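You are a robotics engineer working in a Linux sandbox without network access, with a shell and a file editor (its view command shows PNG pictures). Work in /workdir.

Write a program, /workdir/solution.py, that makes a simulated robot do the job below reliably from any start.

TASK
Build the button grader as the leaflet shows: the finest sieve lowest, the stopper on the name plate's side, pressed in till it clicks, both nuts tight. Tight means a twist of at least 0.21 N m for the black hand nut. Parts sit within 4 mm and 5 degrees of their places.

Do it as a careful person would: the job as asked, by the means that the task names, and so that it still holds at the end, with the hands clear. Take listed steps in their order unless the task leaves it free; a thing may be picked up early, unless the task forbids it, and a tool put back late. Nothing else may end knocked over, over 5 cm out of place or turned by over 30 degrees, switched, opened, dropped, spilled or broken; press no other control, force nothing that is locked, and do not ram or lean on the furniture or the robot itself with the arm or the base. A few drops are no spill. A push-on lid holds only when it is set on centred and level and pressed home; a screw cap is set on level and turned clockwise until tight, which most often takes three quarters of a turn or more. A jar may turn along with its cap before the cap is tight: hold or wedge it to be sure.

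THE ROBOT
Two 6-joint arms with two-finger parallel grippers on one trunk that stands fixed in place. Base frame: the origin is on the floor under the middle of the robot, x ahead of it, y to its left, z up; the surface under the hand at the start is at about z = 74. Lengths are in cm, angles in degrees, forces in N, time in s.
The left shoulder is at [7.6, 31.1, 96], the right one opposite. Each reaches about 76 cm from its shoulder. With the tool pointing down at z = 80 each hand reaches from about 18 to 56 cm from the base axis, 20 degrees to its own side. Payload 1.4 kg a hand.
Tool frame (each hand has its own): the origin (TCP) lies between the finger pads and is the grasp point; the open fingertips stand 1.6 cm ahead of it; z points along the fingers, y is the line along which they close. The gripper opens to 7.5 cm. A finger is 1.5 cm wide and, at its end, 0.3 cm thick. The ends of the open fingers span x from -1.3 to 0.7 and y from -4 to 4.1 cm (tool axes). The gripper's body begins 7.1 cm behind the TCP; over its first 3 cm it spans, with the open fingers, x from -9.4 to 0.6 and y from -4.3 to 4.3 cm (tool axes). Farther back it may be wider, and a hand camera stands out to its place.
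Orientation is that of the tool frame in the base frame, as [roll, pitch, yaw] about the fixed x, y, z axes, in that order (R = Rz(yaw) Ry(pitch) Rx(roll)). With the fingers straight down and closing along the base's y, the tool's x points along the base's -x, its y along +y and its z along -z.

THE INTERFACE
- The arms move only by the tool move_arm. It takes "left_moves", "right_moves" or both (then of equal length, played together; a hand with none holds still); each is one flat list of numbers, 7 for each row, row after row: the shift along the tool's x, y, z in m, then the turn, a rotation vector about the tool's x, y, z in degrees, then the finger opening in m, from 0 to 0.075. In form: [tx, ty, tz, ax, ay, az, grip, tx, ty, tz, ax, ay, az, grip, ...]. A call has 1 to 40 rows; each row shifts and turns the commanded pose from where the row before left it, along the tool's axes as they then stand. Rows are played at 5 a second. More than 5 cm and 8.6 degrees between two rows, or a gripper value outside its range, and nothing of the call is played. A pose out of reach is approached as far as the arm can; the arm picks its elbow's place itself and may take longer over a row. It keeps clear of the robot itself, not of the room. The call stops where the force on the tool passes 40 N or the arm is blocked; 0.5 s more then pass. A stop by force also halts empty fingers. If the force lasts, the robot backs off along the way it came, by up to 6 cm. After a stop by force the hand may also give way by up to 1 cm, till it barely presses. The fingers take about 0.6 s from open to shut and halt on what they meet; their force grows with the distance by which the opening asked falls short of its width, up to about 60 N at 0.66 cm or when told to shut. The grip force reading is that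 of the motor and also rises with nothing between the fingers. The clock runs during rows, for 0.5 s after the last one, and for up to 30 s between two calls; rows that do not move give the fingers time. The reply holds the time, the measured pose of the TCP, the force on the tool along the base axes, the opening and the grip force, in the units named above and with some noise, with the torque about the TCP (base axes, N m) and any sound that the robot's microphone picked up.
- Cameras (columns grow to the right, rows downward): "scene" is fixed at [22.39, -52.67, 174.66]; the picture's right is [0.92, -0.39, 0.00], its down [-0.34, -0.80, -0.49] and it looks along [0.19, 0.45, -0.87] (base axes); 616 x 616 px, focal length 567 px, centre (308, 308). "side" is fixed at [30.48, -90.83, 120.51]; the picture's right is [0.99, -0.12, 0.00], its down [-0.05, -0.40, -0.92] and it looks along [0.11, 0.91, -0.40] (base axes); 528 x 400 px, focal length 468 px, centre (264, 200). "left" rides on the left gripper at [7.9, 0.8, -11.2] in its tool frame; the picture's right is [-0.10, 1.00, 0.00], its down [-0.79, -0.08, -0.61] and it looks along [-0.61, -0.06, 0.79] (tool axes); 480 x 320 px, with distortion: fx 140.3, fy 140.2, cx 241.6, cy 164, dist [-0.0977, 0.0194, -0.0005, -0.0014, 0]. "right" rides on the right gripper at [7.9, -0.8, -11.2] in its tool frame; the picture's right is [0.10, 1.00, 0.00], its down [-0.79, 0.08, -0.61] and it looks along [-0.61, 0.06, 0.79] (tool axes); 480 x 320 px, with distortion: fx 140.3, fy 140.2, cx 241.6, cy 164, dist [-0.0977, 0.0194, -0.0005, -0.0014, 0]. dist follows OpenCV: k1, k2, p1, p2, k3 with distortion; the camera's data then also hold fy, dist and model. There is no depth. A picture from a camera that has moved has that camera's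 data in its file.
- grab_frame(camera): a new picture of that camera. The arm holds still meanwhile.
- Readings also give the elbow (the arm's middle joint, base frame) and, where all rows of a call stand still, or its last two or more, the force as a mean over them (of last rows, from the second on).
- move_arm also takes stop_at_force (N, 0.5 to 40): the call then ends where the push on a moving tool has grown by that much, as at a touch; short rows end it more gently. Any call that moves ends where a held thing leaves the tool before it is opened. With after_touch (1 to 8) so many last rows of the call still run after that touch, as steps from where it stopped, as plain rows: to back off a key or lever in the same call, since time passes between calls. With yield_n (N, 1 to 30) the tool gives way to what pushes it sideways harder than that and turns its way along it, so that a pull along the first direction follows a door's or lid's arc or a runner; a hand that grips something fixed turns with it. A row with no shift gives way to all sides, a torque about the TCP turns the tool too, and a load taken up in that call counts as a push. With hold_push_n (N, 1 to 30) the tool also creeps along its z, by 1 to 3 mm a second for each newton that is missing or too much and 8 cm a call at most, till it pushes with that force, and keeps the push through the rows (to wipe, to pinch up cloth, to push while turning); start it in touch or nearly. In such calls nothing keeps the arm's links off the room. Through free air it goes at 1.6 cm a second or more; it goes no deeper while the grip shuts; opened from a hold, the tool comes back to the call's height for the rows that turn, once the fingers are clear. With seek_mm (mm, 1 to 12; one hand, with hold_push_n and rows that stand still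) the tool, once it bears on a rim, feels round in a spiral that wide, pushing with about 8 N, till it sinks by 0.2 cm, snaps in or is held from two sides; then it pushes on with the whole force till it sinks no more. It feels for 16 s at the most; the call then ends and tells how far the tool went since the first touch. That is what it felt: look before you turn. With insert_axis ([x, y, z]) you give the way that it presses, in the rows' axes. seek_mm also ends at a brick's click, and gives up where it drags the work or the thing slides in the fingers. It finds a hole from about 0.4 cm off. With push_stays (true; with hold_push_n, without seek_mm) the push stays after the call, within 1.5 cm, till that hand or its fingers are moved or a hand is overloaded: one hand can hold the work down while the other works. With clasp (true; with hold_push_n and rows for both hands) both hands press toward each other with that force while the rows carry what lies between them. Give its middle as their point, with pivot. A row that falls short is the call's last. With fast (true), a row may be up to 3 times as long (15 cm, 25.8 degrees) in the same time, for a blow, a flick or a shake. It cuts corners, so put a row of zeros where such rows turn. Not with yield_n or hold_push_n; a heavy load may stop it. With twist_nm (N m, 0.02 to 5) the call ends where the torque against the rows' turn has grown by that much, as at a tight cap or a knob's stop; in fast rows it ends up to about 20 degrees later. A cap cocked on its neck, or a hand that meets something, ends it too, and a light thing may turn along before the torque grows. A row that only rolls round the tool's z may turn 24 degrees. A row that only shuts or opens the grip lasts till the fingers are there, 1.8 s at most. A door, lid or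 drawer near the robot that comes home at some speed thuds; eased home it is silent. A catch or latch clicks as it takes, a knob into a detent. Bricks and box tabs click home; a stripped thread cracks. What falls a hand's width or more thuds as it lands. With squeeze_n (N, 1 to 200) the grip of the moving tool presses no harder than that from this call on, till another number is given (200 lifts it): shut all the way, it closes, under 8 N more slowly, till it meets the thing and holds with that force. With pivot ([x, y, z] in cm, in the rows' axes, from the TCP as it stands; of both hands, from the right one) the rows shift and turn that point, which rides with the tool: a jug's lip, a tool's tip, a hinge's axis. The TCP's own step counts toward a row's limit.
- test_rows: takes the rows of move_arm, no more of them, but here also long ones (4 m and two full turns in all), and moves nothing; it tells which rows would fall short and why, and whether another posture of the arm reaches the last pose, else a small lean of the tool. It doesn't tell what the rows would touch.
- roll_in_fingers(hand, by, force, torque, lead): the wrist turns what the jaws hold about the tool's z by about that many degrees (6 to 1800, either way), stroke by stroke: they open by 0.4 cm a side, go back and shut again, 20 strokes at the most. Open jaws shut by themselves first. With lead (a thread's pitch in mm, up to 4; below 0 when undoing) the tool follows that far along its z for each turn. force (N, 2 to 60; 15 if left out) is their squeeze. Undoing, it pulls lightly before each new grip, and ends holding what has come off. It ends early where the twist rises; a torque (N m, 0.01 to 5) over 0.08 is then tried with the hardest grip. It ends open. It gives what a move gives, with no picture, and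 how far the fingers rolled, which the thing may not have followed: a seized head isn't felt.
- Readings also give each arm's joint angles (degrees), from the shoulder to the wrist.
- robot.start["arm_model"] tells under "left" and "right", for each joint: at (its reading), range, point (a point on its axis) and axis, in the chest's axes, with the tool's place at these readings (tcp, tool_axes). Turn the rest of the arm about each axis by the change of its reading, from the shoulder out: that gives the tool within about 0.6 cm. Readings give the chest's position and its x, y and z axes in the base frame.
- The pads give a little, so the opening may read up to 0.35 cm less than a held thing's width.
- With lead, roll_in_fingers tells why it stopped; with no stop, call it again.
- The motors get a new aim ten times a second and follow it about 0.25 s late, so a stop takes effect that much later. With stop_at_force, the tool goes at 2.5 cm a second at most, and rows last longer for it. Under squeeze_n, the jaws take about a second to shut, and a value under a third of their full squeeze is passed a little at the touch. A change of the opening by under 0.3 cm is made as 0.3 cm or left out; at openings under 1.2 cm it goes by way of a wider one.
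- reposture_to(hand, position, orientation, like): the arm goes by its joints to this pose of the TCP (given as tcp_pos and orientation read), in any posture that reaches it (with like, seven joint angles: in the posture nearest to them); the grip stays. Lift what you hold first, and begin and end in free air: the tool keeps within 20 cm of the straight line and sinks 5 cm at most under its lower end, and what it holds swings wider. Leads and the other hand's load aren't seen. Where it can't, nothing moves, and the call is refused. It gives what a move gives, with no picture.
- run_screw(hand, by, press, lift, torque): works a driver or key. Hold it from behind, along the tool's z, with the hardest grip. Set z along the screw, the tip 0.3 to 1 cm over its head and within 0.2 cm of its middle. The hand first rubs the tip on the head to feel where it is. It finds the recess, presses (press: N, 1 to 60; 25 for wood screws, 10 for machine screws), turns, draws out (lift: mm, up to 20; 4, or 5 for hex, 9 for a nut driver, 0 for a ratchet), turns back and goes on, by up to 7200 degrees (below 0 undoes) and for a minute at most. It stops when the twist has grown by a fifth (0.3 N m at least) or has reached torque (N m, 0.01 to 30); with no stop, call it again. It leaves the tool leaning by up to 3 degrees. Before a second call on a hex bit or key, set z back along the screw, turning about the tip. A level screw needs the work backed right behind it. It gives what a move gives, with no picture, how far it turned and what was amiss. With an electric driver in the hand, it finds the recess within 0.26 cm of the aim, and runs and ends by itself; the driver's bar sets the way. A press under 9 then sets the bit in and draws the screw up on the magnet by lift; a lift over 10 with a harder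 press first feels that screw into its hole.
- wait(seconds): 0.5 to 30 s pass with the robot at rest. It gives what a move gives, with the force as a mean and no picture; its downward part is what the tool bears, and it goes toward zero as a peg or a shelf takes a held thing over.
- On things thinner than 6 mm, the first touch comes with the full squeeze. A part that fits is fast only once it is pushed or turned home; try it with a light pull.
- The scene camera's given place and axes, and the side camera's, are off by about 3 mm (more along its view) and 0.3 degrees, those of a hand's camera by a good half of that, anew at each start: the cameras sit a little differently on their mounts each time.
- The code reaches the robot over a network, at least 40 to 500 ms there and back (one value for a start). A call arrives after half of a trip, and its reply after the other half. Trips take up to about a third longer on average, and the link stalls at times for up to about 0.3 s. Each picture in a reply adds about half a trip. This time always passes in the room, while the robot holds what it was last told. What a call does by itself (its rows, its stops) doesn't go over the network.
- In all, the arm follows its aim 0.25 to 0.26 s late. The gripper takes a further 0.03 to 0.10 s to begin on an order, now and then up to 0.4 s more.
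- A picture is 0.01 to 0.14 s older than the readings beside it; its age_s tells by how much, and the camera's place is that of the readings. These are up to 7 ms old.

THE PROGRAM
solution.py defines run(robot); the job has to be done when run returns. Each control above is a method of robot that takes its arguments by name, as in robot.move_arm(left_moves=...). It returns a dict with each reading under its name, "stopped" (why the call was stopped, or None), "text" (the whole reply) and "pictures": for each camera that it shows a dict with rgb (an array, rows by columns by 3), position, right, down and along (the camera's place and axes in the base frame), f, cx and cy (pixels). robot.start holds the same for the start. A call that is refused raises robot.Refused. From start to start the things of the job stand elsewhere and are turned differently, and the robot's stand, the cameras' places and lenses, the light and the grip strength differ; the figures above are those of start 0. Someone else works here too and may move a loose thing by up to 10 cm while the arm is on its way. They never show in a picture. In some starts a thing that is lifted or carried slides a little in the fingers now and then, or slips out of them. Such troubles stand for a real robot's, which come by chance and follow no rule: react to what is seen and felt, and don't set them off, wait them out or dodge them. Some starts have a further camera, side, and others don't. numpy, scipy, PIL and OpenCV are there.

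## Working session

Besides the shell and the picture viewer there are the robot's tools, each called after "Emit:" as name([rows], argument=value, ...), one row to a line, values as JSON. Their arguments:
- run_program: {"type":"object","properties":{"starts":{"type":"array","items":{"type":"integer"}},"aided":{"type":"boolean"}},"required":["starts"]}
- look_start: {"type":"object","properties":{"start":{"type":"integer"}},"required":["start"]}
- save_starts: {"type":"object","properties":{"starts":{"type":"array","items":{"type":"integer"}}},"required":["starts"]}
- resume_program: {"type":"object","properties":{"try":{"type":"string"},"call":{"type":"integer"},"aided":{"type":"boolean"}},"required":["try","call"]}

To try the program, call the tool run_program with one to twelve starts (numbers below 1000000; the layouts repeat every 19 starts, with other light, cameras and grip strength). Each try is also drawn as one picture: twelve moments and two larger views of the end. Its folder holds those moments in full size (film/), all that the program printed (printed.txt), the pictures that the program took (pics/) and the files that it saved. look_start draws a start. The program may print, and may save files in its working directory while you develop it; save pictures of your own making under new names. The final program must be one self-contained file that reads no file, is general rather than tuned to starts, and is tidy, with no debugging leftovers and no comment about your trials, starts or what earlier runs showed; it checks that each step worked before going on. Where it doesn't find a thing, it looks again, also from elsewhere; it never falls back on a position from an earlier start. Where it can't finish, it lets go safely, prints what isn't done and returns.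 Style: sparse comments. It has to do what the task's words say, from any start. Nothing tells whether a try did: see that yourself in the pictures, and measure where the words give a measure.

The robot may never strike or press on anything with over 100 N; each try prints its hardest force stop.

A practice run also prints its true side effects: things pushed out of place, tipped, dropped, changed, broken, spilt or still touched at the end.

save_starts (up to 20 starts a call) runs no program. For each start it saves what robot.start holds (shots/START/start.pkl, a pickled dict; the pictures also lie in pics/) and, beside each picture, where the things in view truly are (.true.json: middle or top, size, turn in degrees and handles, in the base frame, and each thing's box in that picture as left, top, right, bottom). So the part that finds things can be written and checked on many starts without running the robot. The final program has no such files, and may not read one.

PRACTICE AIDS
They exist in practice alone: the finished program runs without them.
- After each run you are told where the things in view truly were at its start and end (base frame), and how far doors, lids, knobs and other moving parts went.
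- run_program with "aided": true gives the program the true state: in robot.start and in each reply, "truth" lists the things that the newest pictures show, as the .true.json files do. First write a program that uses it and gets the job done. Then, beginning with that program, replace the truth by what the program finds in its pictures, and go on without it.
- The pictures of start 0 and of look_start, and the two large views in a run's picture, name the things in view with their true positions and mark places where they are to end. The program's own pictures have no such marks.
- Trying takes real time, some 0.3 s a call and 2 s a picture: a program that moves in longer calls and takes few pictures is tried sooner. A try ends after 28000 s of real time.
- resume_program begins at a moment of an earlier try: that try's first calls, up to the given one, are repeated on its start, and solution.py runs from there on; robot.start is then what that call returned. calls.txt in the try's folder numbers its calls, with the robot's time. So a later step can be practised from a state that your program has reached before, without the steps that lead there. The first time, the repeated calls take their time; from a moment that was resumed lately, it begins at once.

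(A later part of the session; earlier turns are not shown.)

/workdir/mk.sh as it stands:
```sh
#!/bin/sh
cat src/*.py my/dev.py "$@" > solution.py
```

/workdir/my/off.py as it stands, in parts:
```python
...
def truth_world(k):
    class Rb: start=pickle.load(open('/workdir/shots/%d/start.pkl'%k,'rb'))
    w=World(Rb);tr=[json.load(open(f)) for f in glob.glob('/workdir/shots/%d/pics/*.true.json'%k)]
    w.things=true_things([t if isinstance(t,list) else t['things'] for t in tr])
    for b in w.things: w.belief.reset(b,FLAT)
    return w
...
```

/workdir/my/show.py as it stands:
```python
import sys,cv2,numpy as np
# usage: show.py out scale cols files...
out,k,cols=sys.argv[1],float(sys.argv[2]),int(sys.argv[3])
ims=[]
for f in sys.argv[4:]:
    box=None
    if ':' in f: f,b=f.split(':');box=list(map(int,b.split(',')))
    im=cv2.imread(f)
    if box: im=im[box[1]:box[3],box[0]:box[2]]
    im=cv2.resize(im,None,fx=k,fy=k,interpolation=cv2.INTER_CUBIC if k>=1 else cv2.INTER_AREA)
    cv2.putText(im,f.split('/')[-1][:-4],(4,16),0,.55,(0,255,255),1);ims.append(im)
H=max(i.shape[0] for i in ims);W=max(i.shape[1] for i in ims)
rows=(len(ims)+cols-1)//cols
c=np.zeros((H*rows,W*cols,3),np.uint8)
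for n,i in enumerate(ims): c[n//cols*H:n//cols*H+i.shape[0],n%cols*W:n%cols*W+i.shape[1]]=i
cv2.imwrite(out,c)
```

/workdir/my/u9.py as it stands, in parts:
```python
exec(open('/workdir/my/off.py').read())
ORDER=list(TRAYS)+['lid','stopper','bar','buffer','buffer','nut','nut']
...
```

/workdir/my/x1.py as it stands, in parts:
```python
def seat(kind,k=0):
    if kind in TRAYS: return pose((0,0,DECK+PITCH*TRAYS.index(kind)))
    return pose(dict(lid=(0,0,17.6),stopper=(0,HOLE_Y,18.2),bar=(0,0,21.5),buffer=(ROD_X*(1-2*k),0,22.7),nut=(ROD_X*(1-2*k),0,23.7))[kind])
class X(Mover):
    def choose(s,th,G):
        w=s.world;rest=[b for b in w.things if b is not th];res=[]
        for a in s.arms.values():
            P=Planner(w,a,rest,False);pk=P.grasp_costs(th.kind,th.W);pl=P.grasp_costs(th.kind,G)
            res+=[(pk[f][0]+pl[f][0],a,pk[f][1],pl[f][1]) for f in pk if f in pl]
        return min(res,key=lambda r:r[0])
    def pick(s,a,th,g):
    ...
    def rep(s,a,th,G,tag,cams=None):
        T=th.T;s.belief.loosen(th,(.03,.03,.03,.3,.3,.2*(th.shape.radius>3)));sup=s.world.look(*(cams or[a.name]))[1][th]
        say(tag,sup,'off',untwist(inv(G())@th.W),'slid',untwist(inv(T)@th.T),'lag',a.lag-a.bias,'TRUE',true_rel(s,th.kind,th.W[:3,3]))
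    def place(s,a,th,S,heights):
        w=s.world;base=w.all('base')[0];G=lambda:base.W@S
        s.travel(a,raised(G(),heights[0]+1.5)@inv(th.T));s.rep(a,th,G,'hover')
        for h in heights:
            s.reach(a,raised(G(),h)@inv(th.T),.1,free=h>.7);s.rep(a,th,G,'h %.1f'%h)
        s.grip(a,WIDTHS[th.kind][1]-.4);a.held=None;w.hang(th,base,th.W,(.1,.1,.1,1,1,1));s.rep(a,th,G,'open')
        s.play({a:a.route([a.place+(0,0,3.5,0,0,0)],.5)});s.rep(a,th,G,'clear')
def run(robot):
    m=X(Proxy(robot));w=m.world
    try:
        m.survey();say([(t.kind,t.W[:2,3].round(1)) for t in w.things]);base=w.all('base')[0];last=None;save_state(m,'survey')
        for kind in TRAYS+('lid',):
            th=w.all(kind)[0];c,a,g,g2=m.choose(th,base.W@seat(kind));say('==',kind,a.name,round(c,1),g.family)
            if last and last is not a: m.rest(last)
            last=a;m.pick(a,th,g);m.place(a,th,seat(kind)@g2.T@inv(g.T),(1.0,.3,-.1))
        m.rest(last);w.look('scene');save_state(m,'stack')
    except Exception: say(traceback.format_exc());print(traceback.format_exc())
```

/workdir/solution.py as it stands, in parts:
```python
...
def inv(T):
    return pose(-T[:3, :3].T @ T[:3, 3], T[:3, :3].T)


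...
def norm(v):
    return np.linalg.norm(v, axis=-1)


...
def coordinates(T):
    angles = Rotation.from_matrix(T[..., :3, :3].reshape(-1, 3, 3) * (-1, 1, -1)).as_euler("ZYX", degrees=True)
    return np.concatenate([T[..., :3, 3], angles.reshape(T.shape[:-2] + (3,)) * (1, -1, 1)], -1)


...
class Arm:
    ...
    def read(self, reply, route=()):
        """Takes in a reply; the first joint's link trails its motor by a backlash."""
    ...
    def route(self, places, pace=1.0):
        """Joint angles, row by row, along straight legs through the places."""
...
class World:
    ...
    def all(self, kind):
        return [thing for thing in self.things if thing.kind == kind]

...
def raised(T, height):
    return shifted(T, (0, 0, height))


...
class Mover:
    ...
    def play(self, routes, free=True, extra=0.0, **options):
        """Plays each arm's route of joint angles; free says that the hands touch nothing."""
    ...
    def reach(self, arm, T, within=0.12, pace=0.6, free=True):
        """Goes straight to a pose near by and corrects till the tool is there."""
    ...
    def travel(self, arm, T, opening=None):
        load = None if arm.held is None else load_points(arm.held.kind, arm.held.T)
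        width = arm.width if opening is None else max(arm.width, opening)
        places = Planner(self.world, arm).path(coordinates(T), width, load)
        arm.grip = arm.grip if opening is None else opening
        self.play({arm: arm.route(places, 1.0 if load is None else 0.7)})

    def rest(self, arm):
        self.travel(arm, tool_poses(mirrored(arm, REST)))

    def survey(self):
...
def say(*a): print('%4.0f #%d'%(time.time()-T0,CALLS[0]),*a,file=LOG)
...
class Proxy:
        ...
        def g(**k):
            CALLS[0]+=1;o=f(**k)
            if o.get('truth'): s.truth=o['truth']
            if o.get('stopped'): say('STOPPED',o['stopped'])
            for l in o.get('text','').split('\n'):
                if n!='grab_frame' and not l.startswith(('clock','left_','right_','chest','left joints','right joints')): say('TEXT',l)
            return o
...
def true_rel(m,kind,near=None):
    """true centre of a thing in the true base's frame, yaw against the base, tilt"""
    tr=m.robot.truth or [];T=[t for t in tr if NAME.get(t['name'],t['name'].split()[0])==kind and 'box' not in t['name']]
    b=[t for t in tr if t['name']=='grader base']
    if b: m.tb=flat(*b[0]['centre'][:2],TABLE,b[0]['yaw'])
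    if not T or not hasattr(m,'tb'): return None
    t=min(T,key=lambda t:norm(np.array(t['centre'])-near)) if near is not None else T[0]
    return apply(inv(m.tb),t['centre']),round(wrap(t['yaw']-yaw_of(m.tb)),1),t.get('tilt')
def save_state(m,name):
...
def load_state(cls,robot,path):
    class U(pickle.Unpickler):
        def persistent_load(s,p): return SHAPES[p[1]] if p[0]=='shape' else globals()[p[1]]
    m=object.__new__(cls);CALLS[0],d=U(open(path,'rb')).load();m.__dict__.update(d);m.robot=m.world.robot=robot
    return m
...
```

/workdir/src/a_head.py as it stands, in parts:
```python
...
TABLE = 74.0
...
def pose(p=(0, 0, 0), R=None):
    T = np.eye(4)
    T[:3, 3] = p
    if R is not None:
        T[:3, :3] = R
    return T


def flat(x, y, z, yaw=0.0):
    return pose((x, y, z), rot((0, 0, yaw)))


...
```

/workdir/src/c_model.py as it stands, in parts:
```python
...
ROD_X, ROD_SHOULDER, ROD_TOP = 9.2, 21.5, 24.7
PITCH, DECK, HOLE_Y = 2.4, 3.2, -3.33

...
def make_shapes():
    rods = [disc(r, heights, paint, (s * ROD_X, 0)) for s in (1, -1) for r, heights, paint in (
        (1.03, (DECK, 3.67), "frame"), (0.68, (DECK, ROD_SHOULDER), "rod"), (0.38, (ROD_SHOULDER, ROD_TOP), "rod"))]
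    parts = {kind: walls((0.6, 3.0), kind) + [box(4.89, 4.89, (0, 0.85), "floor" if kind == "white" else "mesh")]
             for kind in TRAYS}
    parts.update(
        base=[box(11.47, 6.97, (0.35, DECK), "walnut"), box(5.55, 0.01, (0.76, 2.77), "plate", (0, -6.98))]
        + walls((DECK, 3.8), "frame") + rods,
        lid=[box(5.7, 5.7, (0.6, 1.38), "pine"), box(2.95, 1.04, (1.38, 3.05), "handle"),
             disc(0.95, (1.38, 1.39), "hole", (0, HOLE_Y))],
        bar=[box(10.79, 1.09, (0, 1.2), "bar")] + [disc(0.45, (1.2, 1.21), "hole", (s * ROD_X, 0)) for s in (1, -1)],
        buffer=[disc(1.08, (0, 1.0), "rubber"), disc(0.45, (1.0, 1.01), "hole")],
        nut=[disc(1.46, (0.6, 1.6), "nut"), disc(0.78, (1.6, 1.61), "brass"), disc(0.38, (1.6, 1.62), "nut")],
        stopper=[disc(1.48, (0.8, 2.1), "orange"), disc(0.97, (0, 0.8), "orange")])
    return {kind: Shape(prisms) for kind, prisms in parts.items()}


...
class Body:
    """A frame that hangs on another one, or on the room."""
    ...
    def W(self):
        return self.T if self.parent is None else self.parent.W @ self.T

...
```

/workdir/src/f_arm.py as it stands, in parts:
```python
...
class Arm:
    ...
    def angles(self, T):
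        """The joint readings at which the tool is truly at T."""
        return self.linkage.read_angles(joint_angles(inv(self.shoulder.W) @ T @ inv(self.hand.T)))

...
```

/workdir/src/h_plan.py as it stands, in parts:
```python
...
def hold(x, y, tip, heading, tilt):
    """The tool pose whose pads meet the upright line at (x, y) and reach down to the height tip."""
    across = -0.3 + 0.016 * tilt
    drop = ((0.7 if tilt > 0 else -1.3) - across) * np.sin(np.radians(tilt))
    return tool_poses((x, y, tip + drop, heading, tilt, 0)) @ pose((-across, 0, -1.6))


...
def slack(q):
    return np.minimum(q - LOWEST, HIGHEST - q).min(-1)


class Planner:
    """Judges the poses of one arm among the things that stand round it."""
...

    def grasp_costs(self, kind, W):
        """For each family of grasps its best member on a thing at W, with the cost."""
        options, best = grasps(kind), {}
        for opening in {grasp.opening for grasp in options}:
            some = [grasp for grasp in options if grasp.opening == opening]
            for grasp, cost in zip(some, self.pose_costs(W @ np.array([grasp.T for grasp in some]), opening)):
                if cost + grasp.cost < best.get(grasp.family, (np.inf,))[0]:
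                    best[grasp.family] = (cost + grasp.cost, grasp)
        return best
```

```bash
cd /workdir && cut -c1-200 runs/008_start16/log.txt | tail -13; grep -A13 '== blue' runs/008_start3/log.txt | cut -c1-220; grep TEXT runs/008_*/log.txt | head; ls runs/008_start16/*.jpg | tail -12
```

```text
 284 #245 hover [263.   221.12]
 286 #247 low [253.   205.83] [-0.89  0.04 -1.97  0.18 -0.18 -0.02]
 287 #249 at [-0.   -0.03  0.03  0.1   0.23  0.35]
 288 #251 width 5.94 57.2
 289 #252 shut [228.  166.6] [ 0.01  0.04 -0.01 -0.   -0.01 -0.22]
 291 #254 lifted [229.   163.49] [ 0.    0.04 -0.03  0.23 -0.08  0.03] 5.94 vs plan [-0.07  0.08 -0.    0.54 -0.11  0.24]
 303 #257 hover [229.    70.24] off [ 0.04 -0.18  2.52  0.76 -0.24 -0.32] slid [-0.01 -0.04 -0.03  0.54  0.01  0.03] lag [ 0.38  0.9  -1.06  0.71 -0.27  0.14] TRUE (array([ 0.09, -0.2 , 21.1 ]), np.fl
 308 #263 h 1.0 [232.   120.48] off [ 0.03  0.34  1.24  2.66 -0.18 -0.04] slid [-0.   -0.04 -0.06  1.17 -0.02 -0.21] lag [ 0.31  1.11  0.54 -0.04  0.28  0.12] TRUE (array([ 0.01,  0.4 , 20.  ]), np.fl
 314 #269 h 0.3 [232.   140.66] off [ 0.02  0.33  1.03  1.92 -0.29 -0.03] slid [ 0.    0.   -0.12  0.13 -0.06 -0.2 ] lag [ 0.28  1.75 -0.02  1.15 -1.22  0.15] TRUE (array([ 0.11,  0.4 , 19.9 ]), np.fl
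 321 #275 h -0.1 [232.   181.42] off [ 0.03  0.33  0.79  1.39 -0.68 -0.2 ] slid [ 0.02  0.04 -0.17 -0.21 -0.35 -0.29] lag [ 0.32  1.74  0.93  0.59 -1.1  -0.49] TRUE (array([ 0.11,  0.4 , 19.8 ]), np.f
 325 #278 open [223.   199.26] off [ 0.02  0.39  0.64  1.08 -0.5  -0.13] slid [-0.01  0.06 -0.14 -0.31  0.18  0.08] lag [ 0.32  1.76  0.86  0.63 -1.1  -0.5 ] TRUE (array([ 0.11,  0.4 , 19.8 ]), np.flo
 328 #280 clear [245.    23.05] off [ 0.02  0.39  0.64  1.07 -0.5  -0.14] slid [ 0.    0.   -0.   -0.01  0.   -0.01] lag [ 0.38  0.4  -0.45  0.05 -0.49 -0.15] TRUE (array([-0.1,  0.1, 22.7]), np.float
 332 #282 STATE stack
 211 #175 == blue left 6.0 (20, -1, 0)
 215 #178 hover [364.    11.45]
 217 #181 low [359.    16.12] [-0.78 -0.13 -2.15  0.    0.14 -0.6 ]
 218 #184 at [-0.01  0.02 -0.07 -0.09  0.1  -0.29]
 219 #186 width 0.0 39.7
 220 #187 shut [332.    15.12] [ 0.  0.  0.  0.  0. -0.]
 221 #189 lifted [338.    16.65] [ 0. -0. -0. -0.  0.  0.] 0.0 vs plan [-0.02 -0.01 -0.11 -0.09  0.09 -0.27]
 228 #192 hover [298.    21.78] off [ 0.28  0.03  2.6   0.09 -0.37 -0.03] slid [ 0. -0. -0. -0.  0.  0.] lag [ 0.38  0.64 -0.49 -0.49  0.11 -0.63] TRUE (array([-47.1, -13.7,   1.5]), np.float64(-100.0), 0)
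 230 #196 h 1.0 [281.    20.58] off [-0.02 -0.02  0.88 -0.27  0.01 -0.02] slid [-0.    0.    0.   -0.    0.    0.01] lag [-0.36 -0.67  0.54 -0.31 -0.4  -0.43] TRUE (array([-47.1, -13.7,   1.5]), np.float64(-100.0), 0)
 233 #199 h 0.3 [289.    23.52] off [ 0.01  0.01  0.4   0.07 -0.21  0.1 ] slid [-0.  0.  0. -0. -0.  0.] lag [-0.3   0.87 -0.2  -0.37 -0.75 -0.32] TRUE (array([-47.1, -13.7,   1.5]), np.float64(-100.0), 0)
 235 #203 h -0.1 [276.    19.85] off [ 0.01 -0.07  0.02 -0.14 -0.15 -0.02] slid [ 0. -0. -0. -0.  0.  0.] lag [ 0.21  0.82 -0.63  0.48 -0.47 -0.41] TRUE (array([-47.1, -13.7,   1.5]), np.float64(-100.0), 0)
 237 #206 open [318.    25.56] off [ 0.04 -0.06  0.05 -0.14 -0.24  0.  ] slid [-0.  0.  0. -0.  0.  0.] lag [ 0.21  0.87 -0.63  0.52 -0.52 -0.4 ] TRUE (array([-47.1, -13.7,   1.5]), np.float64(-100.0), 0)
 239 #208 clear [319.    90.57] off [ 0.09 -0.09  0.05  0.39 -0.19 -0.18] slid [ 0.05 -0.03 -0.01  0.53  0.05 -0.18] lag [ 0.28 -0.64 -0.77  0.58 -0.49 -0.2 ] TRUE (array([-47.1, -13.7,   1.5]), np.float64(-100.0), 0)
 239 #208 == black left 2.5 (20, -1, 0)
runs/008_start16/o0243_left.jpg
runs/008_start16/o0245_left.jpg
runs/008_start16/o0247_left.jpg
runs/008_start16/o0252_left.jpg
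runs/008_start16/o0254_left.jpg
runs/008_start16/o0257_left.jpg
runs/008_start16/o0263_left.jpg
runs/008_start16/o0269_left.jpg
runs/008_start16/o0275_left.jpg
runs/008_start16/o0278_left.jpg
runs/008_start16/o0280_left.jpg
runs/008_start16/o0282_scene.jpg
```

```bash
cd /workdir && python3 my/show.py my/a.png 0.9 2 runs/008_start16/o0039_left.jpg:130,0,830,460 runs/008_start16/o0203_left.jpg:130,0,830,460 runs/008_start16/o0254_left.jpg:130,0,830,460 runs/008_start16/o0278_left.jpg:130,0,830,460
```

```text
(no output)
```

View /workdir/my/a.png

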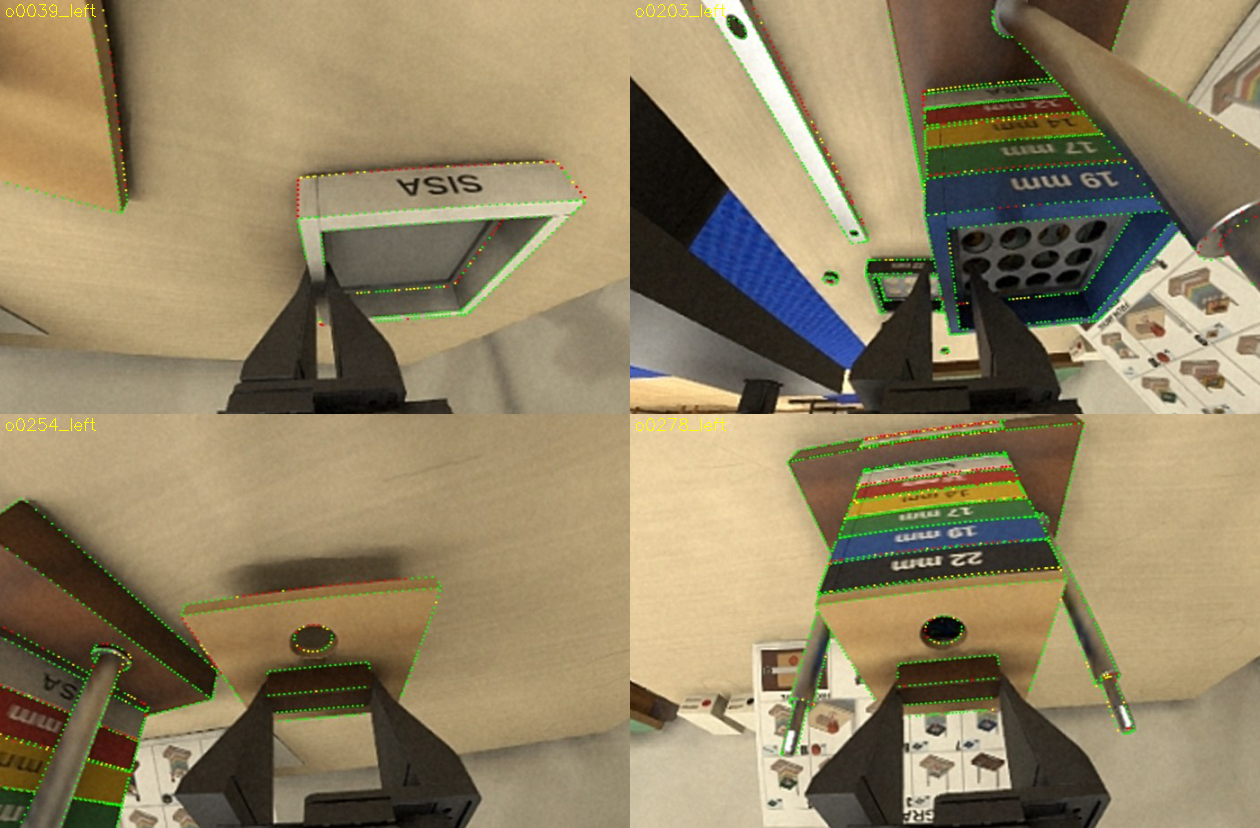

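```bash
cd /workdir && sed -i 's/PITCH, DECK, HOLE_Y = 2.4, 3.2, -3.33/PITCH, DECK, HOLE_Y = 2.5, 3.2, -3.3/; s/walls((0.6, 3.0), kind)/walls((0.5, 3.0), kind)/; s/box(5.7, 5.7, (0.6, 1.38), "pine")/box(5.7, 5.7, (0.5, 1.35), "pine")/; s/(1.38, 3.05), "handle"/(1.35, 3.0), "handle"/; s/disc(0.95, (1.38, 1.39), "hole"/disc(1.1, (1.35, 1.36), "hole"/' src/c_model.py && python3 - <<'E'
s=open('/workdir/my/x1.py').read()
s=s[:s.index('def run(')].replace("DECK+PITCH*","3.3+PITCH*").replace("lid=(0,0,17.6),stopper=(0,HOLE_Y,18.2)","lid=(0,0,18.3),stopper=(0,HOLE_Y,18.85)").replace("WIDTHS[th.kind][1]-.4","a.width+1.6")
s=s.replace("'TRUE',true_rel(s,th.kind,th.W[:3,3])","'TRUE',*(true_rel(s,th.kind,th.W[:3,3]) or [])")
open('/workdir/my/xb.py','w').write(s)
E
cat > my/x2.py <<'E'
def run(robot):
    m=load_state(X,Proxy(robot),'/workdir/runs/008_start16/survey.pkl');w=m.world
    try:
        base=w.all('base')[0];last=None
        for kind,k,hs in (('bar',0,(3.8,2.9,2.2,.8,-.15)),('buffer',0,(2.6,1.7,1.0,-.15)),('nut',0,(1.6,1.0,.5))):
            th=min(w.all(kind),key=lambda t:norm(t.W[:2,3]-(40,-25)));c,a,g,g2=m.choose(th,base.W@seat(kind,k));say('==',kind,a.name,round(c,1),g.family)
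            if last and last is not a: m.rest(last)
            last=a;m.pick(a,th,g);S=seat(kind,k)@g2.T@inv(g.T)
            if kind!='nut': m.place(a,th,S,hs)
            else:
                G=lambda:base.W@S
                m.travel(a,raised(G(),3)@inv(th.T));m.rep(a,th,G,'hover');m.reach(a,raised(G(),1.6)@inv(th.T),.08);m.rep(a,th,G,'1.6',[a.name,'scene']);m.S=S;save_state(m,'nut')
                for h in hs[1:]: m.play({a:a.route([coordinates(raised(G(),h)@inv(th.T))],.15)},False);m.rep(a,th,G,str(h),[a.name,'scene'])
    except Exception: say(traceback.format_exc());print(traceback.format_exc())
E
./mk.sh my/xb.py my/x2.py; python3 -m py_compile solution.py; sed -n '28,33p' runs/008_start16/calls.txt | cut -c1-150
```

```text
28 55.2 s grab_frame
29 57.6 s move_arm
30 57.7 s grab_frame
31 93.1 s move_arm
32 93.2 s grab_frame
33 94.9 s move_arm
```

Emit:
resume_program(try="008_start16", call=30, aided=true)

```text
start 16: the program ran to its end; ended at 74 s after 11 calls; force stops 0; side effects: gr bar is still touched; picture: runs/009_start16/film.png
truly, at the start (base frame, cm): grader base middle [48.7, 4.8, 86.4], turned -88.0 degrees; white catch pan middle [59.8, 45.6, 75.5], turned 23.0 degrees; red sieve middle [53.1, -16.7, 75.5], turned -169.0 degrees; yellow sieve middle [34.2, 28.2, 75.5], turned -137.0 degrees; green sieve middle [52.8, -37.8, 75.5], turned -32.0 degrees; blue sieve middle [32.4, 49.5, 75.5], turned -20.0 degrees; black sieve middle [37.4, -16.1, 75.5], turned -96.0 degrees; wooden lid middle [53.3, 26.1, 75.5], turned -101.0 degrees; cross bar middle [32.0, 5.1, 74.6], turned 94.0 degrees; rubber buffer middle [40.7, -48.6, 74.5], turned -178.0 degrees; rubber buffer middle [25.4, -13.3, 74.5], turned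 52.0 degrees; orange stopper middle [34.8, -38.2, 75.1], turned 153.0 degrees; black hand nut middle [37.5, -26.0, 74.8], turned -111.0 degrees; black hand nut middle [30.1, -30.4, 74.8], turned 27.0 degrees
truly, at the end (base frame, cm): grader base middle [48.7, 4.8, 86.4], turned -88.0 degrees; white catch pan middle [59.8, 45.6, 75.5], turned 23.0 degrees; red sieve middle [53.1, -16.7, 75.5], turned -169.0 degrees; yellow sieve middle [34.2, 28.2, 75.5], turned -137.0 degrees; green sieve middle [52.8, -37.8, 75.5], turned -32.0 degrees; blue sieve middle [32.4, 49.5, 75.5], turned -20.0 degrees; black sieve middle [37.4, -16.1, 75.5], turned -96.0 degrees; wooden lid middle [53.3, 26.1, 75.5], turned -101.0 degrees; cross bar middle [31.7, 5.3, 78.2], turned 93.0 degrees; rubber buffer middle [40.7, -48.6, 74.5], turned -178.0 degrees; rubber buffer middle [25.4, -13.3, 74.5], turned 52.0 degrees; orange stopper middle [34.8, -38.2, 75.1], turned 153.0 degrees; black hand nut middle [37.5, -26.0, 74.8], turned -111.0 degrees; black hand nut middle [30.1, -30.4, 74.8], turned 27.0 degrees; leaflet middle [74.2, -6.3, 87.3], turned -93.0 degrees
Traceback (most recent call last):
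  File "solution.py", line 1170, in run
    if kind!='nut': m.place(a,th,S,hs)
                    ~~~~~~~^^^^^^^^^^^
  File "solution.py", line 1157, in place
    s.travel(a,raised(G(),heights[0]+1.5)@inv(th.T));s.rep(a,th,G,'hover')
    ~~~~~~~~^^^^^^^^^^^^^^^^^^^^^^^^^^^^^^^^^^^^^^^^
  File "solution.py", line 1046, in travel
    places = Planner(self.world, arm).path(coordinates(T), width, load)
  File "solution.py", line 967, in path
    raise Trouble(f"no clear way for the {self.arm.name} hand")
<run_path>.Trouble: no clear way for the left hand
```

```bash
cd /workdir; d=$(ls -d runs/* | tail -1); echo $d; cut -c1-210 $d/log.txt | head -70
```

```text
runs/009_start16
  13 #30 == bar left 4.9 (35, 0)
  15 #32 hover [121. 111.]
  17 #35 low [133.   112.92] [-1.37  0.04 -1.91 -0.1  -0.04 -0.11]
  19 #36 at [ 0.07 -0.09 -0.05 -0.04  0.17  0.09]
  20 #38 width 2.12 57.3
  20 #39 shut [112.    73.88] [-0.03  0.    0.01  0.01  0.04 -0.1 ]
  22 #41 lifted [112.    73.12] [-0.01 -0.01  0.01  0.12  0.26  0.  ] 2.12 vs plan [-0.14 -0.09  0.07  0.19  0.44  0.18]
  25 #41 Traceback (most recent call last):
  File "solution.py", line 1170, in run
    if kind!='nut': m.place(a,th,S,hs)
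                    ~~~~~~~^^^^^^^^^^^
  File "solution.py", line 1157, in place
    s.travel(a,raised(G(),heights[0]+1.5)@inv(th.T));s.rep(a,th,G,'hover')
    ~~~~~~~~^^^^^^^^^^^^^^^^^^^^^^^^^^^^^^^^^^^^^^^^
  File "solution.py", line 1046, in travel
    places = Planner(self.world, arm).path(coordinates(T), width, load)
  File "solution.py", line 967, in path
    raise Trouble(f"no clear way for the {self.arm.name} hand")
<run_path>.Trouble: no clear way for the left hand
```

```bash
cd /workdir && sed -i 's/def grasp_costs(self, kind, W):/def grasp_costs(self, kind, W, rise=3.0):/; s/for grasp in some\]), opening)):/for grasp in some]), opening, rise=rise)):/' src/h_plan.py && sed -i 's/DECK+PITCH\*/3.3+PITCH*/; s/lid=(0,0,17.6),stopper=(0,HOLE_Y,18.2)/lid=(0,0,18.3),stopper=(0,HOLE_Y,18.85)/' my/off.py && cat > my/v1.py <<'E'
exec(open('/workdir/my/off.py').read())
w=truth_world(16);base=Body(kind='base');st=[base]+[Body(seat(k),base,k) for k in('black','lid','blue')];bar=Body(seat('bar'),base,'bar')
def best(kind,k,rise,things):
    r=[(c,h,f) for h,a in w.arms.items() for f,(c,g) in Planner(w,a,things,False).grasp_costs(kind,base.W@seat(kind,k),rise).items()]
    return min(r,key=lambda x:x[0]) if r else (99,'-',0)
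def span(k):
    o=[]
    for h,a in w.arms.items():
        P=Planner(w,a,st+[bar],False)
        for t in(10,15,20,25,30,35,40,45):
            T=base.W@seat('nut',k)@np.array([hold(0,0,.4,x,t) for x in range(0,360,10)]);q=a.angles(pose((0,0,1.1))@T);o.append(((slack(q)>4).sum()*10,h[0],t))
    return max(o,key=lambda x:x[0]-3*x[2])
for yaw in(-90,-120,-135,-60,180,90):
  for x,y in((36,0),(40,0),(43,0),(43,6),(43,12),(43,20),(46,0),(46,10)):
    base.T=flat(x,y,TABLE,yaw)
    r=[best('lid',0,2.5,st[:2]),best('stopper',0,2.5,st),best('bar',0,4.2,st)]+[best('buffer',k,2.8,st+[bar]) for k in(0,1)]
    print(yaw,x,y,' '.join('%s%.1f%s'%(h[0],c,str(f).replace(' ','')) for c,h,f in r),span(0),span(1))
E
export OMP_NUM_THREADS=1 OPENBLAS_NUM_THREADS=1; python3 my/v1.py | sed 's/np.int64//g'
```

```text
-90 36 0 l0.3(20,0,0) l6.620 l0.6(25,0) r1.225 l1.225 ((140), 'r', 15) ((140), 'l', 15)
-90 40 0 l0.5(25,0,0) l6.620 l1.0(30,0) r1.525 l1.525 ((130), 'r', 20) ((130), 'l', 20)
-90 43 0 l0.8(25,0,0) l6.520 l1.8(35,0) r1.725 l1.725 ((130), 'r', 25) ((130), 'l', 25)
-90 43 6 l0.6(25,0,0) l6.520 l1.8(30,0) l1.830 l2.130 ((120), 'r', 25) ((120), 'l', 15)
-90 43 12 l0.8(25,0,0) l6.525 l2.4(35,0) r1.730 l2.625 ((110), 'l', 25) ((130), 'l', 15)
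-90 43 20 l1.0(20,90) l6.425 l4.9(30,2) l1.725 l4.030 ((120), 'l', 20) ((140), 'l', 15)
-90 46 0 l1.4(25,90) l6.525 l2.8(40,0) r2.130 l2.130 ((120), 'r', 25) ((120), 'l', 25)
-90 46 10 l1.1(20,90) l6.525 l3.4(40,0) r2.435 l2.830 ((120), 'l', 35) ((140), 'l', 25)
-120 36 0 r0.0(20,180,0) l6.425 r0.1(20,0) r0.620 r1.130 ((150), 'r', 10) ((130), 'l', 20)
-120 40 0 r0.1(20,180,0) l6.425 r0.3(25,0) r0.720 r1.835 ((140), 'r', 15) ((120), 'l', 25)
-120 43 0 r0.1(20,180,0) l6.425 r0.3(25,0) r0.720 r2.740 ((140), 'r', 20) ((120), 'l', 30)
-120 43 6 r0.4(25,180,-1.5) l6.425 r0.9(30,0) r0.620 l3.935 ((130), 'r', 25) ((120), 'l', 25)
-120 43 12 l1.0(20,90) l6.425 r1.6(35,-2) r0.725 l2.830 ((130), 'l', 20) ((120), 'l', 20)
-120 43 20 l1.0(20,90) l6.425 r4.5(45,-4) r1.735 l1.725 ((140), 'l', 15) ((140), 'l', 25)
-120 46 0 r0.2(25,180,0) l6.425 r0.7(25,-2) r0.720 r3.845 ((120), 'r', 20) ((120), 'l', 35)
-120 46 10 l1.0(20,90) l6.425 r2.3(40,0) r0.725 l3.435 ((130), 'l', 30) ((140), 'l', 35)
-135 36 0 r0.0(20,180,0) l6.425 r0.1(20,0) r0.620 r1.130 ((150), 'r', 10) ((130), 'l', 25)
-135 40 0 r0.0(20,180,0) l6.425 r0.2(25,0) r0.620 r1.735 ((140), 'r', 15) ((120), 'l', 30)
-135 43 0 r0.0(20,180,0) l6.425 r0.2(25,0) r0.620 r2.640 ((130), 'r', 15) ((120), 'l', 35)
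-135 43 6 r0.3(25,180,0) l6.425 r0.6(30,0) r0.620 l2.730 ((130), 'l', 25) ((120), 'l', 30)
-135 43 12 l1.1(15,90) l6.425 r1.6(35,-2) r0.725 l1.930 ((140), 'l', 20) ((130), 'l', 30)
-135 43 20 l0.5(20,180,0) l6.520 l1.2(25,0) r1.735 l1.425 ((140), 'l', 10) ((130), 'l', 25)
-135 46 0 r0.1(25,180,0) l6.425 r0.6(25,-2) r0.620 r3.745 ((130), 'r', 20) ((110), 'l', 40)
-135 46 10 l1.1(20,90) l6.425 r1.7(35,-2) r0.725 l2.530 ((120), 'l', 20) ((110), 'l', 30)
-60 36 0 l0.0(20,0,0) r6.425 l0.1(20,0) l1.130 l0.620 ((130), 'r', 20) ((150), 'l', 10)
-60 40 0 l0.1(20,0,0) r6.425 l0.3(25,0) l1.835 l0.720 ((120), 'r', 25) ((140), 'l', 15)
-60 43 0 l0.1(20,0,0) r6.425 l0.3(25,0) l2.740 l0.720 ((120), 'r', 30) ((140), 'l', 20)
-60 43 6 l0.1(20,0,0) r6.425 l0.3(25,0) l1.835 l0.720 ((110), 'r', 35) ((140), 'l', 15)
-60 43 12 l0.2(15,0,0) r6.730 l0.3(20,0) l1.230 l0.820 ((110), 'l', 30) ((150), 'l', 10)
-60 43 20 l0.2(15,0,0) l6.620 l0.4(20,0) l0.925 l1.120 ((120), 'l', 25) ((160), 'l', 10)
-60 46 0 l0.2(25,0,0) r6.425 l0.7(25,-2) l3.845 l0.720 ((120), 'r', 35) ((120), 'l', 20)
-60 46 10 l0.2(20,0,0) r6.730 l0.4(25,0) l1.935 l0.820 ((100), 'l', 40) ((150), 'l', 20)
180 36 0 l0.3(20,180,0) r6.620 l0.5(25,0) l1.225 l1.330 ((140), 'l', 15) ((120), 'l', 35)
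180 40 0 l0.2(20,180,0) r6.625 l0.7(25,0) l1.125 l2.135 ((130), 'l', 15) ((120), 'l', 45)
180 43 0 l0.4(25,180,0) r6.625 l0.9(30,0) l1.025 l3.040 ((130), 'l', 20) ((0), 'l', 10)
180 43 6 l0.2(20,180,0) l6.820 l0.4(25,0) l0.820 l1.835 ((140), 'l', 15) ((110), 'l', 40)
180 43 12 l0.1(15,180,0) l6.920 l0.2(20,0) l0.715 l1.130 ((150), 'l', 10) ((100), 'l', 30)
180 43 20 l0.0(20,180,0) l7.125 l0.1(20,0) l0.620 l0.725 ((170), 'l', 10) ((120), 'l', 30)
180 46 0 l0.4(25,180,0) l6.825 l1.2(30,-2) l1.025 l4.145 ((120), 'l', 20) ((0), 'l', 10)
180 46 10 l0.1(20,180,0) l6.925 l0.3(25,0) l0.720 l1.835 ((140), 'l', 15) ((100), 'l', 40)
90 36 0 r0.3(20,0,0) l6.520 r0.6(25,0) l1.225 r1.225 ((140), 'l', 15) ((140), 'r', 15)
90 40 0 r0.5(25,0,0) l6.525 l1.0(30,0) l1.525 r1.525 ((130), 'l', 20) ((130), 'r', 20)
90 43 0 r0.8(25,0,0) l6.525 r1.8(35,0) l1.725 r1.725 ((130), 'l', 25) ((130), 'r', 25)
90 43 6 l0.6(25,180,0) l6.525 l1.8(30,0) l2.130 l1.830 ((120), 'l', 15) ((120), 'r', 25)
90 43 12 l0.8(25,180,0) l6.425 l2.4(35,0) l2.625 r1.730 ((130), 'l', 15) ((110), 'l', 25)
90 43 20 l1.0(20,-90) l6.425 l4.9(30,2) l4.030 l1.725 ((140), 'l', 15) ((120), 'l', 20)
90 46 0 r1.4(25,-90) l6.830 r2.8(40,0) l2.130 r2.130 ((120), 'l', 25) ((120), 'r', 25)
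90 46 10 l1.1(20,-90) l6.425 l3.4(40,0) l2.830 r2.435 ((140), 'l', 25) ((120), 'l', 35)
```

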